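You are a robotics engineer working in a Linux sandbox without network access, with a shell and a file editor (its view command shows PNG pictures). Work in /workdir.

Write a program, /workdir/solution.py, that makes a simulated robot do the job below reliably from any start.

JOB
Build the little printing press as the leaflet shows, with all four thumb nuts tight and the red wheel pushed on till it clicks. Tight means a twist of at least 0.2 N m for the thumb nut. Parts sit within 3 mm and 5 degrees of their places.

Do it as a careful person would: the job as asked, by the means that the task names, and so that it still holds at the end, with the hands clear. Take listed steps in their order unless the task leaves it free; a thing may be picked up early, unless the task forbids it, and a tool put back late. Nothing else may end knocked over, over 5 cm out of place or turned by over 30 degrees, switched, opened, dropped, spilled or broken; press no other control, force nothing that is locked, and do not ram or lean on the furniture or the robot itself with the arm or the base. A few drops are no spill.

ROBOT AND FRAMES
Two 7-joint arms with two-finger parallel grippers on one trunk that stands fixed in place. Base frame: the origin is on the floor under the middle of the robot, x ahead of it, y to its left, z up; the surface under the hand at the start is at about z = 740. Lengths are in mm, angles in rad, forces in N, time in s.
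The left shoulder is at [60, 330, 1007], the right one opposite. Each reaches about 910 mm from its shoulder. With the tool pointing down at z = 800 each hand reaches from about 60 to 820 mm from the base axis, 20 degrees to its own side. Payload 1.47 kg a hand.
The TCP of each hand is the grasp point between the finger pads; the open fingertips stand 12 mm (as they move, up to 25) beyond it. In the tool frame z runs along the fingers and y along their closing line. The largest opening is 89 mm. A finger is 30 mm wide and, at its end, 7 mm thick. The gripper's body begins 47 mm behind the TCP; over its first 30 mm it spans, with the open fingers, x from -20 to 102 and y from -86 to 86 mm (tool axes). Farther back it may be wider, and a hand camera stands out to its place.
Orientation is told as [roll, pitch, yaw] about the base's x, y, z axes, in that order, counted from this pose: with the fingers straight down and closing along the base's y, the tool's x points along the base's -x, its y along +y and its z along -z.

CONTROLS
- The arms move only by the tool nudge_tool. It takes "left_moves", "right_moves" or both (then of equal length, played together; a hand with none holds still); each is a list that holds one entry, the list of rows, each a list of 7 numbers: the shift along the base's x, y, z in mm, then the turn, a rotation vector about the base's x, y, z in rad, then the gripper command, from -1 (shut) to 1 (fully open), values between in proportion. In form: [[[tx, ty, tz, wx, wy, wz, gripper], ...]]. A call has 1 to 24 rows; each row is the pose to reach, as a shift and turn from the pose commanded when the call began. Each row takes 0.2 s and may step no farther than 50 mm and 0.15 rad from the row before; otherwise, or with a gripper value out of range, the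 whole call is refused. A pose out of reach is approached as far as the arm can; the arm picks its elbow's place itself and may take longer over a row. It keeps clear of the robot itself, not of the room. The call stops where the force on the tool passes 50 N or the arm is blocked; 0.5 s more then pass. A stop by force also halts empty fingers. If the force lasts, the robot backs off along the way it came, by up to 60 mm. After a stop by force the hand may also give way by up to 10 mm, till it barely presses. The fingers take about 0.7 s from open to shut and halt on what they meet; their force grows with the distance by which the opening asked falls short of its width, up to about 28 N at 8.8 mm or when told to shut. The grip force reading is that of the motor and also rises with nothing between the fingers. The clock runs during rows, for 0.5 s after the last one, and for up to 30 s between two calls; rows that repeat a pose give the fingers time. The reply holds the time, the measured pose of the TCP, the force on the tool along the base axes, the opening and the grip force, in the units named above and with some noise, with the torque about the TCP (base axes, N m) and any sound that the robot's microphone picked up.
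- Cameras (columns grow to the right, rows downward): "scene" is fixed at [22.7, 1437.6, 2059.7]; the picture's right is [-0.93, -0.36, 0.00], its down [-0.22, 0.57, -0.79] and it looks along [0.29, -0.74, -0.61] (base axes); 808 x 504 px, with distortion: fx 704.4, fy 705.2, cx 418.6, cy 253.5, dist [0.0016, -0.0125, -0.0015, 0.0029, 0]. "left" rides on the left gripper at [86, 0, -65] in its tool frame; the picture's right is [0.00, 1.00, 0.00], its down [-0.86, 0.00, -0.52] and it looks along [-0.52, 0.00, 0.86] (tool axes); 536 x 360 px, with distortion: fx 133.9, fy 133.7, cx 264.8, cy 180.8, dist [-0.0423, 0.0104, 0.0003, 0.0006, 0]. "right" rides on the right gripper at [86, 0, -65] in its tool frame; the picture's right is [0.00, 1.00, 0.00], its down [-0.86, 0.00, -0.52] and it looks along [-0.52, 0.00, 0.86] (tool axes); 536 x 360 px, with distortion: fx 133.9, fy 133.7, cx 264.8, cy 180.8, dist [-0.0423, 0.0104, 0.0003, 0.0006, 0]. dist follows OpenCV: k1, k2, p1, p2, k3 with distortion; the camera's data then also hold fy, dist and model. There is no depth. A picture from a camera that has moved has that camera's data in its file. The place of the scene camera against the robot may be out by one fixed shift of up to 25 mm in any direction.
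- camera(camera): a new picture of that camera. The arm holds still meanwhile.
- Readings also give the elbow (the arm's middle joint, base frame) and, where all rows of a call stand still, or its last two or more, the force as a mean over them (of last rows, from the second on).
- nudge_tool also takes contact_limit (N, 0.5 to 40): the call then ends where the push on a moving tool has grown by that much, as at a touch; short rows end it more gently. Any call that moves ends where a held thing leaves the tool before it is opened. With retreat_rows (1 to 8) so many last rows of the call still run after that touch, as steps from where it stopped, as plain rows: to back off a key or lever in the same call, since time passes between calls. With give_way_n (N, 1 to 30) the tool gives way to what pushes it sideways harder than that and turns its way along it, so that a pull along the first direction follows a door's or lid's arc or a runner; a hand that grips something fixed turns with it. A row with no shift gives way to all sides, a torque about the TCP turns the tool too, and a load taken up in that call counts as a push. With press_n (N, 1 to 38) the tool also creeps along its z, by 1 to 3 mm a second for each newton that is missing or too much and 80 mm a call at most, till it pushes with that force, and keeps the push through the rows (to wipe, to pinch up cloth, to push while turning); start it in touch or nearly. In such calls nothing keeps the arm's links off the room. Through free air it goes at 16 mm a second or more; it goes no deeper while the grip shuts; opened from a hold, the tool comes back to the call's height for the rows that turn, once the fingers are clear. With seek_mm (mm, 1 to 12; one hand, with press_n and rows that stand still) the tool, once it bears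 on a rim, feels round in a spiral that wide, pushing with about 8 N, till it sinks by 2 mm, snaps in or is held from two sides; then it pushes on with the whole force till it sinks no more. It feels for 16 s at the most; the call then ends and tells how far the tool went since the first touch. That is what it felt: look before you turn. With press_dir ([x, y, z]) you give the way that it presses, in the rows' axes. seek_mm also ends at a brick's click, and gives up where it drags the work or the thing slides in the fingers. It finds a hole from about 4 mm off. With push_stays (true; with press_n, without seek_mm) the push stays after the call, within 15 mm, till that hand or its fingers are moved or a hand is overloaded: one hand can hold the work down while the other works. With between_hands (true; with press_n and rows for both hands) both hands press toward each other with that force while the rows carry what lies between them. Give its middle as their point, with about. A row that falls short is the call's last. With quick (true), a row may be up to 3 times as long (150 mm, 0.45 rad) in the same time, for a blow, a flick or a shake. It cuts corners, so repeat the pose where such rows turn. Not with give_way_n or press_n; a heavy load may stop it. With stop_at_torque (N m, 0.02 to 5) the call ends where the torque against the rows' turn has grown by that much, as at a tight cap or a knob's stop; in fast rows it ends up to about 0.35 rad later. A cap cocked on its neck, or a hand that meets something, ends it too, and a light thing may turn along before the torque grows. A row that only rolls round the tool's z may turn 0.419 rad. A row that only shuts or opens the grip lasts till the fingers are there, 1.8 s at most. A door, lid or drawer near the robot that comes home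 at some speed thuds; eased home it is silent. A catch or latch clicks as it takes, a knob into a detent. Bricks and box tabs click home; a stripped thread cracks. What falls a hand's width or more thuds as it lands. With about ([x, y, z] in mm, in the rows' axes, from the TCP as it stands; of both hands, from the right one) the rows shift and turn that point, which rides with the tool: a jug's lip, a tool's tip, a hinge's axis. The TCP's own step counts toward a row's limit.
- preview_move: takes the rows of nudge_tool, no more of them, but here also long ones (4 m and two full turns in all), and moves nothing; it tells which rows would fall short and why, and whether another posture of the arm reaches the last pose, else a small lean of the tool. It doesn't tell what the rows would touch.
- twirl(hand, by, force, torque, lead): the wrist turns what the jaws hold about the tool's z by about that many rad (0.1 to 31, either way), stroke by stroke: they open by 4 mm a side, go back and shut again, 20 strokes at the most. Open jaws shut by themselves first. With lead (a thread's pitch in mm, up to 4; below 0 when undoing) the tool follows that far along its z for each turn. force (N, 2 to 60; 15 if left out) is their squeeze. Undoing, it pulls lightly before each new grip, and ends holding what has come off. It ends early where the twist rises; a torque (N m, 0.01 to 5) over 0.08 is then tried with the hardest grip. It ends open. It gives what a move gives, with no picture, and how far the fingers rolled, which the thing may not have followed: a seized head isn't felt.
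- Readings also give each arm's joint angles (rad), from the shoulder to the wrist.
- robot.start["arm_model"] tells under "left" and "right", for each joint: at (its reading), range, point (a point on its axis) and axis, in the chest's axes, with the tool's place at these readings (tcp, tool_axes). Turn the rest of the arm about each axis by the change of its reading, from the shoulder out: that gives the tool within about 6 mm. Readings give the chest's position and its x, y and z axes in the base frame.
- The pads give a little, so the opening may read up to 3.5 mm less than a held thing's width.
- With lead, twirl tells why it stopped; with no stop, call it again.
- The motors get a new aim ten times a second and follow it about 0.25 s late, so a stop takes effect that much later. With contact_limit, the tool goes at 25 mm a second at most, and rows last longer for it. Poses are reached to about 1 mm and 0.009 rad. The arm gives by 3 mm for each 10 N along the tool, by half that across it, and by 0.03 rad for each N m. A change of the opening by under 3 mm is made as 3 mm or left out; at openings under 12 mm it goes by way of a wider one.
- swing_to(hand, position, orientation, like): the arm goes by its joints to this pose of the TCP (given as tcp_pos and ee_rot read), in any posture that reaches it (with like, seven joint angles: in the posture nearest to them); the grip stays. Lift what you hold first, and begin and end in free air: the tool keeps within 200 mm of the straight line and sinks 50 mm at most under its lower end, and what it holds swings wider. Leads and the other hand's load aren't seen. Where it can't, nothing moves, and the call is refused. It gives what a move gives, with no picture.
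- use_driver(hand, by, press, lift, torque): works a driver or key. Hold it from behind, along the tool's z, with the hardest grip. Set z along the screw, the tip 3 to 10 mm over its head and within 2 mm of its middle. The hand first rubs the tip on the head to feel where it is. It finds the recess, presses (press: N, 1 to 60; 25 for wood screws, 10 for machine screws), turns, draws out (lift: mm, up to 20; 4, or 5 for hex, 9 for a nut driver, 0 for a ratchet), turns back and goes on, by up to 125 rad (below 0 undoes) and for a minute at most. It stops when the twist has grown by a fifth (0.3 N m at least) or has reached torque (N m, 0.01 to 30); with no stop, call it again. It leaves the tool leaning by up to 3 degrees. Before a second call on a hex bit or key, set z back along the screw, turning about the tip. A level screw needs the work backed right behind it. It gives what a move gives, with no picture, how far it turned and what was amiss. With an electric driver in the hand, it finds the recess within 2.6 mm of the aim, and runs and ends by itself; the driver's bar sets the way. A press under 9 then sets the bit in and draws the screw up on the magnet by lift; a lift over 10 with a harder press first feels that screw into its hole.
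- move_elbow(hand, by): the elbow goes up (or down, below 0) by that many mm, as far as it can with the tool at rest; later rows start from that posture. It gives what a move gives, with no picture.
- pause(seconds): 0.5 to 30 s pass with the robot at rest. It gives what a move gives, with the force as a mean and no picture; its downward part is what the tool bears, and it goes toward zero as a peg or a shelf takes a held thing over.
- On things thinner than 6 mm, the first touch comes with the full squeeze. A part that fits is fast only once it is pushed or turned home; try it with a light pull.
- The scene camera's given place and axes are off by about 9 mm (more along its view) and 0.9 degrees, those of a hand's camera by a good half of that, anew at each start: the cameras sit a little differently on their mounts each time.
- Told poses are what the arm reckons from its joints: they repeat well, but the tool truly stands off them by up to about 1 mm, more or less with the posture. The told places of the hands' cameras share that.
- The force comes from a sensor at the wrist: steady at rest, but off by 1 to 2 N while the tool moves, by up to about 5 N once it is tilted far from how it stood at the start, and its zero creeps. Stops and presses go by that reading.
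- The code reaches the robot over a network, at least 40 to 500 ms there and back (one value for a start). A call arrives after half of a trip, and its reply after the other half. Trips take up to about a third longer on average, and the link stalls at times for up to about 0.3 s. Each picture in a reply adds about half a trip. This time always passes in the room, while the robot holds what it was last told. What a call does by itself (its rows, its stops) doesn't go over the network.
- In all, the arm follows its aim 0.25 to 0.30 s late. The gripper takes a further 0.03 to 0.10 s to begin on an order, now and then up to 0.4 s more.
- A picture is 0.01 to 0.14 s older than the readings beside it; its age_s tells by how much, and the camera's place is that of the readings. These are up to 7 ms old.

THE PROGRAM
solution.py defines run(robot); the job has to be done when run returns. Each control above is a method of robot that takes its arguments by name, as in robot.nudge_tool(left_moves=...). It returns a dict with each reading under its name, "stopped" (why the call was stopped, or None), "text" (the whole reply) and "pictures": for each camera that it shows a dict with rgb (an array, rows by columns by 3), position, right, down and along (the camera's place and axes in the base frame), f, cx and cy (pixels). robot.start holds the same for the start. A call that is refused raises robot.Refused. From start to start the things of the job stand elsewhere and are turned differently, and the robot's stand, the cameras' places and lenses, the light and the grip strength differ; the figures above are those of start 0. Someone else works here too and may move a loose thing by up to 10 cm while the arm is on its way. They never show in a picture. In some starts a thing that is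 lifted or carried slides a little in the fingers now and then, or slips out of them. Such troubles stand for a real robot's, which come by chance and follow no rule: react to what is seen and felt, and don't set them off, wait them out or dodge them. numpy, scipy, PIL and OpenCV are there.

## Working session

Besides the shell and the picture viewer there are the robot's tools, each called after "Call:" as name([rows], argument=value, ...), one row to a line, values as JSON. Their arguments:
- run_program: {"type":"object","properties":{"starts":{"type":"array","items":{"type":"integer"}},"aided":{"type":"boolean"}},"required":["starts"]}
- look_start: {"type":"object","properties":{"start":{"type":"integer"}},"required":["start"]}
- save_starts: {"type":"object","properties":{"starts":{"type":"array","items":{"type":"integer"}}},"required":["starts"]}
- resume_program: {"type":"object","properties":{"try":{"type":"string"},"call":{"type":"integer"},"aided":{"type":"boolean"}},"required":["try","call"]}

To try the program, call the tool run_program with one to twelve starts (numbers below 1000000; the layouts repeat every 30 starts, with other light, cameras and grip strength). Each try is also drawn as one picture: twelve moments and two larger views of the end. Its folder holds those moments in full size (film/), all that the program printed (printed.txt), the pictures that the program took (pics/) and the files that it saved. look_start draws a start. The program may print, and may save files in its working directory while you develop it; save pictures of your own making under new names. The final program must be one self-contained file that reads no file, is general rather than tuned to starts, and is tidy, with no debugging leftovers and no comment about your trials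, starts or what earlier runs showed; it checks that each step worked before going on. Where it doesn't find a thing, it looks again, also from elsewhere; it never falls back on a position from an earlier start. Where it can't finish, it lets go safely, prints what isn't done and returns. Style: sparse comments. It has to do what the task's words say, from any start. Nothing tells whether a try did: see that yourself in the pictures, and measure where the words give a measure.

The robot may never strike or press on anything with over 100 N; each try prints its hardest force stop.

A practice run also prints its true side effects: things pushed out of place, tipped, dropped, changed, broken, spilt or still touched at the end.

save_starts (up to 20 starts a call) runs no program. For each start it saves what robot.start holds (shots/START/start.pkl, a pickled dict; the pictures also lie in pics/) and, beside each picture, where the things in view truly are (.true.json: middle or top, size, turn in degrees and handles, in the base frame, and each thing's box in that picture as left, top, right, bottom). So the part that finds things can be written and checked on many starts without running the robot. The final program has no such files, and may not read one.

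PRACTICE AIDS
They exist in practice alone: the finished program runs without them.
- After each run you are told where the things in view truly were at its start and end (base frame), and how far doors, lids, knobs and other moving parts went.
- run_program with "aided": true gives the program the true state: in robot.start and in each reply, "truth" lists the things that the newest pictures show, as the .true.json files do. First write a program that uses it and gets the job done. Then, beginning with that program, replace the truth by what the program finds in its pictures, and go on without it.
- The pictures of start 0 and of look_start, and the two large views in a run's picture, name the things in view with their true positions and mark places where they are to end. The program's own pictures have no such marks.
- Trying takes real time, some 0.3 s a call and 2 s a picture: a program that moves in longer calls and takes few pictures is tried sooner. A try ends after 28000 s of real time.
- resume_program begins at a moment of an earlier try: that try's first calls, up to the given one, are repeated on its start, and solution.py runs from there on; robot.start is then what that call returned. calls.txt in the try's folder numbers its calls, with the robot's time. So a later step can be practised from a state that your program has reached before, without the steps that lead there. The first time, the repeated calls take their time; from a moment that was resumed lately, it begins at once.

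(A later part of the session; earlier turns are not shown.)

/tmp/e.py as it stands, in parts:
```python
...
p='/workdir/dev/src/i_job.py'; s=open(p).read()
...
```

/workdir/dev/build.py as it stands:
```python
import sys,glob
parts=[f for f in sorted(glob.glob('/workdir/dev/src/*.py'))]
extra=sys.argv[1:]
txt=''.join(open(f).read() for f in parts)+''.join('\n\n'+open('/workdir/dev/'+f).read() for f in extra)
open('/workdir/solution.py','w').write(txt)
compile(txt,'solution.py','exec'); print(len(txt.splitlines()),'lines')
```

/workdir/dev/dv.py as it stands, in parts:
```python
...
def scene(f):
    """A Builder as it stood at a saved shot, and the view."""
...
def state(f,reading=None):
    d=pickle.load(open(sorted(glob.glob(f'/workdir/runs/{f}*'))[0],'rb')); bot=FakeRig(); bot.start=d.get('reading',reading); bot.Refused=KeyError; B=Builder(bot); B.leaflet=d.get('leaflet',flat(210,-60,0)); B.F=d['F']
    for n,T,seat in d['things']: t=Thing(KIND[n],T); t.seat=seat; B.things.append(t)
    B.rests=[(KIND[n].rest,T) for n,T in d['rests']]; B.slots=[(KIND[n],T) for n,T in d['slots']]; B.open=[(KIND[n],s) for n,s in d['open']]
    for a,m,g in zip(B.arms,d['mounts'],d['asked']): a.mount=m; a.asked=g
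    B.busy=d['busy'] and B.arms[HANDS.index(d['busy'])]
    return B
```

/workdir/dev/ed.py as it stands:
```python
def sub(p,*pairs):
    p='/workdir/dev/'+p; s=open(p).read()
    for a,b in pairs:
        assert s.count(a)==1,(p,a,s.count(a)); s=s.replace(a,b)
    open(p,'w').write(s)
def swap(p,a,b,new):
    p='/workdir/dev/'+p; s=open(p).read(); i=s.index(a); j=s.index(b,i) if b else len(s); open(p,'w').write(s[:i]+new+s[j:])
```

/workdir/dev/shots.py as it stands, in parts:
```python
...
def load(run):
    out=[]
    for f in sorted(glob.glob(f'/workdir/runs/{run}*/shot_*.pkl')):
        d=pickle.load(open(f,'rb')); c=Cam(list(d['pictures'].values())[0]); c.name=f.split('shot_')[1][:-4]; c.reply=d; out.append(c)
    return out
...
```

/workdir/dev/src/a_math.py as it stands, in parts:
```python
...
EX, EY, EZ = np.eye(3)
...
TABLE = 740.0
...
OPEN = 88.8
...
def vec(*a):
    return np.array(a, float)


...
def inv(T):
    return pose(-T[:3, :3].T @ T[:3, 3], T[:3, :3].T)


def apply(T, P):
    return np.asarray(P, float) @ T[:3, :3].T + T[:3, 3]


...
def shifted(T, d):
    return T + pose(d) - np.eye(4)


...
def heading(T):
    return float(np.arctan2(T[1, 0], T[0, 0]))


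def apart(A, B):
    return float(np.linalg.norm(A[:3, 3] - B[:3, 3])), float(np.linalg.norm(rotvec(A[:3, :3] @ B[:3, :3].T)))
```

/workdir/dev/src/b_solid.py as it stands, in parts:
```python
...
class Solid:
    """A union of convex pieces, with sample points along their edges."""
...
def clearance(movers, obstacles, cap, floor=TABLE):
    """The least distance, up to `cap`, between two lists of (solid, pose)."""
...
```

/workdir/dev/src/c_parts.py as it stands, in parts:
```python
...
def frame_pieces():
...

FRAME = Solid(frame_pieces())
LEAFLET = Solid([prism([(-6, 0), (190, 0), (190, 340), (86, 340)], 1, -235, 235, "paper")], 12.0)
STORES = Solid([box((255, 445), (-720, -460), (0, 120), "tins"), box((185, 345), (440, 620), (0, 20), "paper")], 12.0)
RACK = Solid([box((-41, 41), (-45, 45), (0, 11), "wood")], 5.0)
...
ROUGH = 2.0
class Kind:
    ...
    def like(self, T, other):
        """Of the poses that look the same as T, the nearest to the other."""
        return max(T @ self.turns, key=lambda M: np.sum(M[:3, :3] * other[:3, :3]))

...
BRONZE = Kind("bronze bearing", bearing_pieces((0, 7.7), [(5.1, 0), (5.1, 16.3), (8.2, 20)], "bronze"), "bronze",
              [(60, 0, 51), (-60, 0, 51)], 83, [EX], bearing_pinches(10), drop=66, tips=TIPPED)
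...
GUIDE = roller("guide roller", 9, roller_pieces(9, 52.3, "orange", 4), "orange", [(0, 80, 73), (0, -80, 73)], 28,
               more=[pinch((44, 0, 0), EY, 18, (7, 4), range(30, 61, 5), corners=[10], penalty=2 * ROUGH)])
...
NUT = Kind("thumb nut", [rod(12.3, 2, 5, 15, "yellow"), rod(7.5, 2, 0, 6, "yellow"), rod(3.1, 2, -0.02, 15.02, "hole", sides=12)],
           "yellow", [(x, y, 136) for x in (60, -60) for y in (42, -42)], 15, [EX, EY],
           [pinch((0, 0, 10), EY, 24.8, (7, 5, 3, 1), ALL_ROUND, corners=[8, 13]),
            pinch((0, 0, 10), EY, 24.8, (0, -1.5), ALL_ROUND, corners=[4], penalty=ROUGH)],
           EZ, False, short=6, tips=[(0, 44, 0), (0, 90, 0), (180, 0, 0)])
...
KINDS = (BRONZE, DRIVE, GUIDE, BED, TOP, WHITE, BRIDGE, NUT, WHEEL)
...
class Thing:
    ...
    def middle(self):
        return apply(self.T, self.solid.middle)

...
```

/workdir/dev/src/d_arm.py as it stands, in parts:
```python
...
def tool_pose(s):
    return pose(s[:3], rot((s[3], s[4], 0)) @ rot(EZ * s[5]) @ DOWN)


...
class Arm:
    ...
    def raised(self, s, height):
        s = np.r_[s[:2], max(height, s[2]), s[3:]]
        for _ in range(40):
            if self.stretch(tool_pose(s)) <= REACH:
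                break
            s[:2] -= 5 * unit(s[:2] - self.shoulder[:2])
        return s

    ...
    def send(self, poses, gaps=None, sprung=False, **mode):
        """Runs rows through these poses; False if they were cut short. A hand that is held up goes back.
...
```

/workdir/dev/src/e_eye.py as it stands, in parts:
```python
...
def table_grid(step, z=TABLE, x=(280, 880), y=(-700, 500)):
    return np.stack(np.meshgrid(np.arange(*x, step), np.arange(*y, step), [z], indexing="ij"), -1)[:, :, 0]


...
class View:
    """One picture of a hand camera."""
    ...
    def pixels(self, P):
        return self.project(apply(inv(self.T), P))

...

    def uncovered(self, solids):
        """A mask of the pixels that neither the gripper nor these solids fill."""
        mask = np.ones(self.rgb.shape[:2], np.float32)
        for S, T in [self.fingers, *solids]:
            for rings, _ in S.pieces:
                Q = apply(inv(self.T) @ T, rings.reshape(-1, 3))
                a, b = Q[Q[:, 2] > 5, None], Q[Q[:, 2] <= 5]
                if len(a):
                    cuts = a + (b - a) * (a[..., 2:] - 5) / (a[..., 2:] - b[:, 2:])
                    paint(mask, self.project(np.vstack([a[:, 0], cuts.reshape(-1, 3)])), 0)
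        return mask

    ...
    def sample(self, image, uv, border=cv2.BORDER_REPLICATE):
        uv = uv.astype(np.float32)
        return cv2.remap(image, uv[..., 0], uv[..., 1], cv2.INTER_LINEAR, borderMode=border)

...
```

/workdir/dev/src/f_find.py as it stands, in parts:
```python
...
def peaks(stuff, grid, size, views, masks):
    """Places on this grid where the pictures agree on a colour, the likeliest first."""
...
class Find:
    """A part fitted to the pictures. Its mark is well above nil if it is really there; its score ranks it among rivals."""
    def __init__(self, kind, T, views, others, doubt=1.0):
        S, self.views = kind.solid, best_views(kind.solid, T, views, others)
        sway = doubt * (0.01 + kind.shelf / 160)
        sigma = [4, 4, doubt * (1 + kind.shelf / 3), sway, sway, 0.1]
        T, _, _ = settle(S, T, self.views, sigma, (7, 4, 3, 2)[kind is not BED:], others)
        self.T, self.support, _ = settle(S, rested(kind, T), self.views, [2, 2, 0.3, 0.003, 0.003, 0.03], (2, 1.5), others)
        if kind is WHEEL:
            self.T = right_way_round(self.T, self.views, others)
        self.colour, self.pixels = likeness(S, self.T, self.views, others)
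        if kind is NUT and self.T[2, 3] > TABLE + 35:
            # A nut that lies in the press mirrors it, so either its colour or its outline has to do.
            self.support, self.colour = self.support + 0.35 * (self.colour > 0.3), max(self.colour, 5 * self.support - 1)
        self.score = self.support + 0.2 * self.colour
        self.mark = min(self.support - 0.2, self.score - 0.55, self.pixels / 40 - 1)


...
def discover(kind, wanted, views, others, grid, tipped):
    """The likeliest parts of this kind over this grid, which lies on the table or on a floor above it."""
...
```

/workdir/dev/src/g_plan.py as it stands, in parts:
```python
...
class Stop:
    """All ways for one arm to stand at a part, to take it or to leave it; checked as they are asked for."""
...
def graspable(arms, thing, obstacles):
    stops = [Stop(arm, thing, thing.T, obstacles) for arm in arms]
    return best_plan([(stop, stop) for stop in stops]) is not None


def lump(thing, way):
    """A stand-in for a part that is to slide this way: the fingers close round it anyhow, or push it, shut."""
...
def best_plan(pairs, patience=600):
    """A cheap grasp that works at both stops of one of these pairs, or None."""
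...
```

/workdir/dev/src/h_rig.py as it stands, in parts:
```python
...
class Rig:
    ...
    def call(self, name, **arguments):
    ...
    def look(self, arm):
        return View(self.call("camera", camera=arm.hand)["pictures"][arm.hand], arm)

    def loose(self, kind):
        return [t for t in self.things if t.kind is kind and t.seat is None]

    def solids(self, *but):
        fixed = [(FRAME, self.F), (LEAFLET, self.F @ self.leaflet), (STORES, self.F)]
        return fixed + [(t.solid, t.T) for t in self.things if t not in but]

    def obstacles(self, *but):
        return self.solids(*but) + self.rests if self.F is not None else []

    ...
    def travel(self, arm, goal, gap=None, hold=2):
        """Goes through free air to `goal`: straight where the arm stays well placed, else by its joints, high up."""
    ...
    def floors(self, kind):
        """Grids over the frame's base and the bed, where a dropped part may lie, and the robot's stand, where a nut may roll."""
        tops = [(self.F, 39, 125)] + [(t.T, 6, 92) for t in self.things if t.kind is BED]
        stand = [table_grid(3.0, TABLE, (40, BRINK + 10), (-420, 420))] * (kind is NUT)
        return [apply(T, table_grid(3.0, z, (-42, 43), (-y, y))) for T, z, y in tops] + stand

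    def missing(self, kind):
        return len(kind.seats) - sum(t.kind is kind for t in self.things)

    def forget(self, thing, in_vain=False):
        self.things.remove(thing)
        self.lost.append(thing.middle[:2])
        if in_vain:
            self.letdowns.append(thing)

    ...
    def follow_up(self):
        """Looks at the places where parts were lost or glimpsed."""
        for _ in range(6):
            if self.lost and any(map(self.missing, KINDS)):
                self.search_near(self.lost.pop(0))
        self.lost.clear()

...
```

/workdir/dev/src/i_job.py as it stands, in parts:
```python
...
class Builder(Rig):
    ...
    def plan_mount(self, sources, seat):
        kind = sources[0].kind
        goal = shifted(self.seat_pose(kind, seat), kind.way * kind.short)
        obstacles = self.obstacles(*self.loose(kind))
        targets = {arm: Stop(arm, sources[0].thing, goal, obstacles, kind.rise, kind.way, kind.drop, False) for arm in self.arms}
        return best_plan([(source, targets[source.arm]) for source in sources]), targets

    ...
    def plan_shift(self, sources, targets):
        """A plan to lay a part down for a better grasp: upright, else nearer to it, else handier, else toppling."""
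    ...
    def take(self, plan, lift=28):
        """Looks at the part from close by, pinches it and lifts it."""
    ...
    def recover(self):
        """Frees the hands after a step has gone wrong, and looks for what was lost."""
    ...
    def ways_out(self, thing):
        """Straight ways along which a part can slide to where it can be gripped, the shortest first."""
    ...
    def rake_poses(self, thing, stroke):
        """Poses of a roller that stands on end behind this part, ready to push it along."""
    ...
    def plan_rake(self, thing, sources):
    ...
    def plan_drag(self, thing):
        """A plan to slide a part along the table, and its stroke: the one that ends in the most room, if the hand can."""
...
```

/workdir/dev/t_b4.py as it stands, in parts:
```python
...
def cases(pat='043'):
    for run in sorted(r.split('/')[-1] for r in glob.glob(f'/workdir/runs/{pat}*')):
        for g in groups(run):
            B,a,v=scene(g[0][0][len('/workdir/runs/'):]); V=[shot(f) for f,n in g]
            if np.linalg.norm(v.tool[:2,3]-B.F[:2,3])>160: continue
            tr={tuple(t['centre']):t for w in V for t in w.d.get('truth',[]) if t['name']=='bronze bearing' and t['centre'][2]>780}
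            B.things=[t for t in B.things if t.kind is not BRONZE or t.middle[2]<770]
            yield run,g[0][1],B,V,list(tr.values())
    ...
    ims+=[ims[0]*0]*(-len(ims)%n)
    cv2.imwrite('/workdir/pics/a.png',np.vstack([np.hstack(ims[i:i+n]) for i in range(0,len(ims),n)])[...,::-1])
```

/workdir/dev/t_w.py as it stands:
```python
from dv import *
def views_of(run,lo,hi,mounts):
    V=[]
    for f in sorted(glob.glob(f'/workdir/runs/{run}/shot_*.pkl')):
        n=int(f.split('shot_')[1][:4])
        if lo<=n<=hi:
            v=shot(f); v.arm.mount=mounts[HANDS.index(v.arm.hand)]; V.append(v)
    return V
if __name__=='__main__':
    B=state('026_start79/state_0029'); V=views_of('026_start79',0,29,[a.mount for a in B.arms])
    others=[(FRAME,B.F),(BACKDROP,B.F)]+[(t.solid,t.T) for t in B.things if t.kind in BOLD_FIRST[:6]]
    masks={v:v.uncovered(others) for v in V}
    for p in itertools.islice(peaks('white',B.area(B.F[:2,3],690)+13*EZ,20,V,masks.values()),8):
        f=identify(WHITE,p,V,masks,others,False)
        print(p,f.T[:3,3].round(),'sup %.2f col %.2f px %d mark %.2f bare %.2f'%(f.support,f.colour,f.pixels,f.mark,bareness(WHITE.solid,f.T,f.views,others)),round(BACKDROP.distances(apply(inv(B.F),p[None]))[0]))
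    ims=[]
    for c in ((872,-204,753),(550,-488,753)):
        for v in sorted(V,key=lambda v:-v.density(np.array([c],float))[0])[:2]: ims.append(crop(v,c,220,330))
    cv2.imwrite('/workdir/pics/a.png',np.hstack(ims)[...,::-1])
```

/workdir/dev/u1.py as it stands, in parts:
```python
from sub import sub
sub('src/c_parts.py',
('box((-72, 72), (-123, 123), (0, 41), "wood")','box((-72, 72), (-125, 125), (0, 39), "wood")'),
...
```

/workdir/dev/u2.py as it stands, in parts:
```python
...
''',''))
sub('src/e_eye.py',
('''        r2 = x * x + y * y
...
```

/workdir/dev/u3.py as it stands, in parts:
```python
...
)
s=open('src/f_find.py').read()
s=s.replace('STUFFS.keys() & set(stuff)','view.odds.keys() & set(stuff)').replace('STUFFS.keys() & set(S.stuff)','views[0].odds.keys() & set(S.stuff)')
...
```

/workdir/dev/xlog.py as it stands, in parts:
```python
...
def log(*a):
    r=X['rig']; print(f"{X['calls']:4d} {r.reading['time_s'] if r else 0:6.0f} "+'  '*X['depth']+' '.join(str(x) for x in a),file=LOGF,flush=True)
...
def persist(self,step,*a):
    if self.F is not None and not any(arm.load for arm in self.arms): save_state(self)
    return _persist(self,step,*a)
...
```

```bash
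cd /workdir/dev; export OMP_NUM_THREADS=1 OPENBLAS_NUM_THREADS=1; python - <<'E'
from ed import sub
sub('src/c_parts.py',("FRAME = Solid(frame_pieces())\n","FRAME = Solid(frame_pieces())\nWALLS = Solid(frame_pieces()[1:], 50.0)\n"))
sub('src/e_eye.py',('''    def uncovered(self, solids):''','''    def mind_base(self, F):
        """The frame's base has much the colour of bronze, so bronze is told there by how it stands out from the wood."""
        base = self.uncovered([(WALLS, F)]) - self.uncovered([(FRAME, F)])
        q, weight = np.log(cv2.GaussianBlur(self.rgb, (0, 0), 0.6) + 0.02), cv2.erode(base, None)
        for _ in range(3):
            sums = cv2.GaussianBlur(np.dstack([q * weight[..., None], weight]), (0, 0), 8)
            excess = q - sums[..., :3] / (sums[..., 3:] + 1e-6)
            weight = cv2.erode(base, None) / (1 + (np.linalg.norm(excess, axis=2) / 0.12) ** 4)
        odds = np.clip(excess @ np.float32([40, -27, -2.4]) + 0.85 * self.odds["yellow"] - 1, -3, 3)
        self.odds["bronze"] = np.where(base > 0, odds, self.odds["bronze"])

    def uncovered(self, solids):'''))
sub('src/h_rig.py',('''        return View(self.call("camera", camera=arm.hand)["pictures"][arm.hand], arm)
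''','''        view = View(self.call("camera", camera=arm.hand)["pictures"][arm.hand], arm)
        if self.things and self.missing(BRONZE) or any(t.floor > TABLE + 30 for t in self.loose(BRONZE) if t is not arm.load):
            view.mind_base(self.F)
        return view
'''))
E
cat > t_b7.py <<'E'
from t_b4 import *
TR={(r,n):Ts for r,n,Ts in pickle.load(open('base_truth.pkl','rb'))}
mode=sys.argv[1]; ok=tot=0
for run,n,B,V,tr in cases():
    if mode!='old':
        for v in V: v.mind_base(B.F)
    Ts=TR[run,n]
    fs=discover(BRONZE,max(len(Ts),1),V,B.solids(),B.floors(BRONZE)[0],True); res=[]
    for f in fs:
        e=min([apart(BRONZE.like(f.T,T),T) for T in Ts],default=(99,9)); good=e[0]<2.5 and e[1]<0.15; ok+=good
        res.append(f"{'ok ' if good else 'BAD'} m{f.mark:.2f} s{f.support:.2f} c{f.colour:.1f} px{f.pixels:.0f} e{e[0]:.1f}/{e[1]:.2f}")
    tot+=len(Ts)
    if len(fs)!=len(Ts) or any('BAD' in r for r in res) or any(f.mark<0.2 for f in fs): print(run[-4:],n,len(Ts),res,flush=True)
print(mode,ok,tot)
E
(python t_b7.py old > o0.txt & python t_b7.py new > o1.txt; wait); tail -1 o0.txt; cat o1.txt
```

```text
old 21 42
1084 111 2 ['ok  m0.24 s0.44 c2.4 px635 e0.5/0.06', 'BAD m0.16 s0.36 c1.8 px515 e13.0/1.50']
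1098 79 2 ['ok  m0.38 s0.58 c2.1 px737 e0.2/0.00', 'BAD m0.36 s0.56 c2.2 px656 e2.4/0.22']
1100 57 2 ['ok  m0.42 s0.62 c2.6 px625 e0.0/0.00', 'ok  m0.14 s0.56 c0.7 px664 e0.1/0.00']
1114 77 2 ['ok  m0.38 s0.58 c2.4 px506 e0.2/0.02', 'ok  m0.14 s0.43 c1.3 px738 e0.3/0.01']
1118 42 1 ['ok  m0.17 s0.40 c1.6 px530 e0.1/0.01']
1118 91 0 ['BAD m0.26 s0.46 c2.4 px410 e99.0/9.00']
1122 92 2 ['ok  m0.29 s0.55 c1.4 px777 e0.3/0.00', 'BAD m0.13 s0.43 c1.2 px711 e18.2/1.57']
1126 87 0 ['BAD m0.36 s0.56 c2.5 px521 e99.0/9.00']
1143 59 2 ['ok  m0.46 s0.66 c2.8 px492 e0.2/0.00']
1143 70 2 ['ok  m0.48 s0.68 c2.6 px580 e0.2/0.01']
new 37 42
```

```bash
cd /workdir/dev; export OMP_NUM_THREADS=1 OPENBLAS_NUM_THREADS=1; cat > t_b8.py <<'E'
from t_b4 import *
TR={(r,n):Ts for r,n,Ts in pickle.load(open('base_truth.pkl','rb'))}
ims=[]
for run,n,B,V,tr in cases():
    if (run[-4:],n) not in (('1143',59),('1098',79),('1114',77),('1100',57)): continue
    for v in V: v.mind_base(B.F)
    g=apply(B.F,table_grid(0.8,49,(-75,75),(-130,130)))
    ims.append(np.hstack([(np.clip(v.sample(v.rgb,v.pixels(g)),0,1)**0.7*255).astype(np.uint8) for v in V]+[np.repeat(np.clip(128+v.sample(v.odds['bronze'],v.pixels(g))*40,0,255).astype(np.uint8)[...,None],3,2) for v in V]))
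    others=B.solids(); floor=B.floors(BRONZE)[0]
    masks={v:v.uncovered([(S,T) for S,T in others if BRONZE.stuff in S.stuff]) for v in V}
    print(run,n,[apply(T,BRONZE.solid.middle).round() for T in TR[run,n]],[p.round() for p in itertools.islice(peaks('bronze',floor+EZ*10,20,V,masks.values()),8)])
    for T in TR[run,n]:
        f=Find(BRONZE,T,V,others); print('   true',f"m{f.mark:.2f} s{f.support:.2f} c{f.colour:.1f} px{f.pixels:.0f}")
cv2.imwrite('/workdir/pics/a.png',np.vstack(ims)[...,::-1])
E
cat > t_b9.py <<'E'
from t_b4 import *
seen=set()
for run,n,Ts in pickle.load(open('base_truth.pkl','rb')):
  for T in Ts:
    key=(run,)+tuple((T[:2,3]/8).round())
    if key in seen: continue
    seen.add(key)
    B=state(run+'/state_') if glob.glob(f'/workdir/runs/{run}/state_*') else scene(f'{run}/shot_{n:04d}')[0]
    B.things=[t for t in B.things if t.kind is not BRONZE]; t=Thing(BRONZE,T); B.things.append(t); t0=time.time()
    plan,targets=B.plan_mount(B.sources([t]),0); what='mount'
    if not plan:
        src=[s for s in B.sources([t]) if best_plan([(s,s)])]; plan=src and B.plan_shift(src,targets); what='shift'
    if not plan:
        plan,stroke=B.plan_drag(t); what=f'drag {stroke} w{plan and plan.width}'
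    if not plan:
        sources=B.sources(B.loose(GUIDE))
        for source in sources: source.cost[GUIDE.penalties[source.grasps] < ROUGH] = np.inf
        plan,stroke=B.plan_rake(t,sources); what=f'rake {stroke}'
    print(run[-4:],n,apply(inv(B.F),t.middle).round(),'F',B.F[:2,3].round(),'up',T[2,:3].round(1),what if plan else 'NONE',round(time.time()-t0),flush=True)
E
(python t_b8.py > o0.txt 2>&1 & timeout 560 python t_b9.py > o1.txt 2>&1; wait); cat o0.txt o1.txt
```

```text
043_start1098 79 [array([618.,  -5., 788.]), array([667.,  21., 789.])] [array([665.,  19., 789.]), array([623.,  -7., 789.])]
   true m0.35 s0.55 c2.0 px744
   true m0.37 s0.57 c2.1 px738
043_start1100 57 [array([637., -81., 788.]), array([685., -79., 789.])] [array([638., -87., 789.]), array([677., -87., 789.]), array([ 692., -225.,  789.])]
   true m0.42 s0.62 c2.6 px624
   true m0.15 s0.56 c0.7 px664
043_start1114 77 [array([614.,  37., 788.]), array([671.,  39., 789.])] [array([670.,  35., 789.]), array([607.,  44., 789.])]
   true m0.30 s0.50 c2.4 px503
   true m0.13 s0.43 c1.3 px739
043_start1143 59 [array([ 621., -170.,  789.]), array([632., -82., 788.])] [array([626., -77., 789.]), array([ 623., -179.,  789.])]
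   true m-0.10 s0.45 c0.0 px681
   true m0.46 s0.66 c2.8 px492
1084 61 [20. 73. 49.] F [649.   1.] up [-0.  0.  1.] mount 1
1084 77 [27. 48. 54.] F [649.   1.] up [-0.  1. -0.] shift 2
1084 93 [ 33. -18.  49.] F [649.   1.] up [ 0. -0. -1.] shift 1
1084 111 [40. 77. 54.] F [649.   1.] up [-0.  1.  0.] drag [-5.18 19.32  0.  ] w23.0 2
1084 111 [20. 52. 49.] F [649.   1.] up [-1.  0. -0.] drag [-20.    34.64   0.  ] w32.0 3
1098 42 [18. 25. 49.] F [650.   0.] up [ 0. -0. -1.] shift 1
1098 57 [18. 21. 49.] F [650.   0.] up [-0.  0. -1.] shift 1
1098 79 [-32.  -6.  48.] F [650.   0.] up [-1.  0.  0.] drag [ 20.71 -77.27   0.  ] w32.0 5
1100 40 [-10.  15.  49.] F [ 650. -100.] up [-1. -0. -0.] drag [10.35 38.64  0.  ] w23.0 3
1100 57 [-12.  19.  48.] F [ 650. -100.] up [-1. -0. -0.] drag [15.53 57.96  0.  ] w25.0 5
1100 57 [35. 21. 49.] F [ 650. -100.] up [ 0. -0.  1.] drag [-10.    17.32   0.  ] w33.0 3
1114 46 [-36.  37.  49.] F [649.   1.] up [-1.  0.  0.] drag [40.   69.28  0.  ] w27.0 6
1114 77 [22. 38. 50.] F [649.   1.] up [ 0. -0.  1.] shift 2
1114 97 [-27.  14.  48.] F [649.   1.] up [-1.  0.  0.] shift 1
1114 97 [-17.  62.  49.] F [649.   1.] up [-0. -0.  1.] shift 2
1118 42 [ 18. -39.  48.] F [ 650. -150.] up [-1.  0. -0.] drag [-17.32 -10.     0.  ] w37.0 2
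1118 57 [10. 60. 49.] F [ 650. -150.] up [ 0. -0.  1.] mount 0
1118 71 [11. 55. 49.] F [ 650. -150.] up [ 0. -0.  1.] mount 0
1122 39 [ -7. -42.  49.] F [ 699. -100.] up [-0.  0.  1.] mount 0
1122 51 [ -7. -43.  49.] F [ 699. -100.] up [ 0. -0.  1.] mount 0
1122 92 [-17. -78.  49.] F [ 699. -100.] up [-0.  0.  1.] shift 1
1129 41 [ -9. -76.  49.] F [700. -50.] up [-1.  0. -0.] drag [20.  0.  0.] w36.0 1
1129 56 [-10.   2.  49.] F [700. -50.] up [ 0. -0.  1.] NONE 1
1137 42 [-26. -31.  49.] F [ 650. -100.] up [-0. -0.  1.] shift 1
1137 62 [-21. 115.  49.] F [ 650. -100.] up [-1.  0.  0.] shift 1
1137 82 [  5. 110.  49.] F [ 650. -100.] up [-1.  0. -0.] shift 1
1137 104 [ 6. 69. 49.] F [ 650. -100.] up [-1. -0. -0.] drag [-14.14  14.14   0.  ] w36.0 2
1137 126 [-30.  50.  49.] F [ 650. -100.] up [-0.  0.  1.] drag [20.  0.  0.] w35.0 2
1143 40 [-17.  17.  49.] F [650. -99.] up [-1. -0.  0.] drag [20.  0.  0.] w35.0 1
1143 59 [-29. -71.  49.] F [650. -99.] up [0. 0. 1.] shift 1
```

View /workdir/pics/a.png

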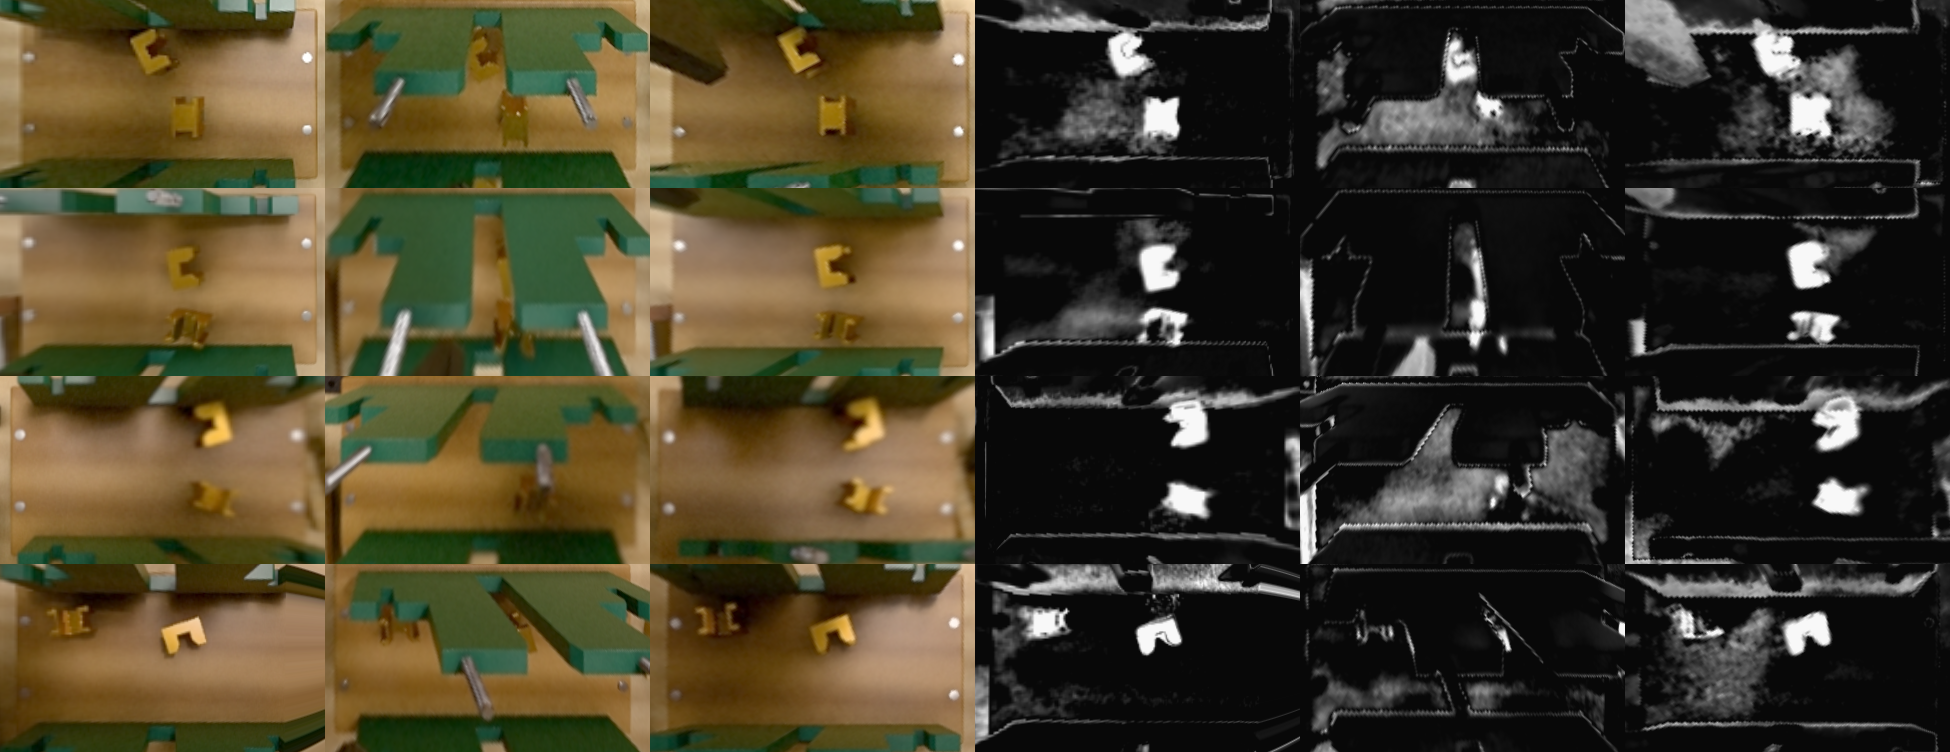

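```bash
cd /workdir/dev; export OMP_NUM_THREADS=1 OPENBLAS_NUM_THREADS=1; python - <<'E'
from ed import sub
sub('src/f_find.py',('''        if kind is NUT and self.T[2, 3] > TABLE + 35:
            # A nut that lies in the press mirrors it, so either its colour or its outline has to do.
            self.support, self.colour = self.support + 0.35 * (self.colour > 0.3), max(self.colour, 5 * self.support - 1)
''','''        if kind in (NUT, BRONZE) and self.T[2, 3] > TABLE + 35:
            # Metal that lies in the press mirrors it, so its outline has to do, or a nut's colour.
            bright, self.colour = kind is NUT and self.colour > 0.3, max(self.colour, 5 * self.support - 1)
            self.support += 0.35 * bright
'''))
E
cat > t_b10.py <<'E'
from t_b4 import *
run='043_start1129'
T=[Ts for r,n,Ts in pickle.load(open('base_truth.pkl','rb')) if r==run and n==56][0][1]
B=state(run+'/state_') if glob.glob(f'/workdir/runs/{run}/state_*') else scene(f'{run}/shot_0056')[0]
B.things=[t for t in B.things if t.kind is not BRONZE]; t=Thing(BRONZE,T); B.things.append(t)
print(np.degrees(heading(T)),[w.round() for w in B.ways_out(t)])
ob=B.obstacles(t)
for y in range(-120,121,20):
    print(y,[int(graspable(B.arms,Thing(BRONZE,shifted(T,vec(x,y,0))),ob)) for x in (-20,-10,0,10,20)])
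for way in (EY,-EY,EX,-EX):
    part=lump(t,way); print(way,[bool(best_plan([(s,s)])) for s in [Stop(a,part,part.T,ob) for a in B.arms]], len(list(B.rake_poses(t,40*way))))
E
(python t_b7.py new > o1.txt & timeout 500 python t_b10.py > o0.txt 2>&1; wait); cat o1.txt o0.txt
```

```text
1084 111 2 ['ok  m0.24 s0.44 c2.4 px635 e0.5/0.06', 'BAD m0.16 s0.36 c1.8 px515 e13.0/1.50']
1098 79 2 ['ok  m0.38 s0.58 c2.1 px737 e0.2/0.00', 'BAD m0.36 s0.56 c2.2 px656 e2.4/0.22']
1114 77 2 ['ok  m0.38 s0.58 c2.4 px506 e0.2/0.02', 'ok  m0.14 s0.43 c1.3 px738 e0.3/0.01']
1118 42 1 ['ok  m0.17 s0.40 c1.6 px530 e0.1/0.01']
1118 91 0 ['BAD m0.26 s0.46 c2.4 px410 e99.0/9.00']
1122 92 2 ['ok  m0.35 s0.55 c1.8 px777 e0.3/0.00', 'BAD m0.13 s0.43 c1.2 px711 e18.2/1.57']
1126 87 0 ['BAD m0.36 s0.56 c2.5 px521 e99.0/9.00']
1143 59 2 ['ok  m0.46 s0.66 c2.8 px492 e0.2/0.00', 'ok  m0.15 s0.45 c1.2 px684 e0.1/0.00']
1143 70 2 ['ok  m0.48 s0.68 c2.6 px580 e0.2/0.01']
new 38 42
6.348088590596763 []
-120 [1, 1, 1, 1, 1]
-100 [1, 1, 1, 1, 1]
-80 [1, 1, 1, 1, 1]
-60 [1, 1, 1, 1, 1]
-40 [0, 0, 0, 0, 1]
-20 [0, 0, 0, 0, 1]
0 [0, 0, 0, 0, 1]
20 [0, 0, 0, 0, 1]
40 [0, 0, 1, 1, 1]
60 [0, 1, 1, 1, 1]
80 [1, 1, 1, 1, 1]
100 [1, 1, 1, 1, 1]
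120 [1, 1, 1, 1, 1]
[0. 1. 0.] [False, False] 1
[-0. -1. -0.] [True, True] 0
[1. 0. 0.] [False, False] 3
[-1. -0. -0.] [False, True] 3
```

```bash
cd /workdir/dev; export OMP_NUM_THREADS=1 OPENBLAS_NUM_THREADS=1; cat > t_b10.py <<'E'
from t_b4 import *
run='043_start1129'
T=[Ts for r,n,Ts in pickle.load(open('base_truth.pkl','rb')) if r==run and n==56][0][1]
B=state(run+'/state_') if glob.glob(f'/workdir/runs/{run}/state_*') else scene(f'{run}/shot_0056')[0]
B.things=[t for t in B.things if t.kind is not BRONZE]; t=Thing(BRONZE,T); B.things.append(t)
ob=B.obstacles(t); print(T,B.F)
for S,M in ob:
    c=[clearance([(t.solid,shifted(T,vec(0,y,3)))],[(S,M)],2) for y in (-80,-20,0,20,80)]
    if min(c)<2: print(S.low,S.high,M[:3,3],c)
E
python t_b10.py
```

```text
[[  0.99  -0.11  -0.   689.97]
 [  0.11   0.99   0.   -47.78]
 [  0.    -0.     1.   778.95]
 [  0.     0.     0.     1.  ]] [[  1.     0.     0.   700.24]
 [ -0.     1.     0.   -49.86]
 [ -0.    -0.     1.   739.95]
 [  0.     0.     0.     1.  ]]
[-12.3  -12.3   -0.02] [12.3  12.3  15.02] [698.71 -54.69 790.79] [2, np.float64(-4.904357492837256), np.float64(-4.721309706816795), np.float64(0.21994127141198483), 2]
```

```bash
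cd /workdir/dev; cat > x7.py <<'E'
def build(self):
    self.persist(self.survey); self.persist(self.search, KINDS)
    rng=np.random.default_rng(int(abs(self.F[1,3])*1000)%9973+1)
    for n in range(2):
        try:
            self.recover()
            plan=best_plan([(s,s) for s in self.sources(self.loose(BRONZE))])
            arm=plan.arm; t=plan.thing
            self.take(plan)
            p=apply(self.F,vec(rng.uniform(-35,35),rng.uniform(-70,70),rng.uniform(185,200)))
            self.travel(arm,tool_pose(arm.raised(vec(*p,0,0,arm.side*rng.uniform(0.5,1.6)),0)))
            arm.load=None; arm.send([arm.T]*3,min(OPEN,plan.width+12)); t.T=arm.T@t.hold
            log('DROP',t.middle.round()); self.forget(t); self.follow_up()
            log('TRUE',[(u['centre'],u['tilt']) for u in self.reading['truth'] if u['name']=='bronze bearing'])
            keep=[u for u in self.loose(BRONZE) if np.linalg.norm(u.middle[:2]-p[:2])>130]
            if n==0 and len(keep)==1: keep[0].seat=5
        except Trouble as e:
            log('!!',e); keep=[]
        self.persist(self.fit,*self.open[0]); self.open.pop(0); log('MOUNTED')
        for u in keep:
            if u.seat==5: u.seat=None
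    log('end')
Builder.build=build
E
python build.py xlog.py x7.py
```

```text
2219 lines
```

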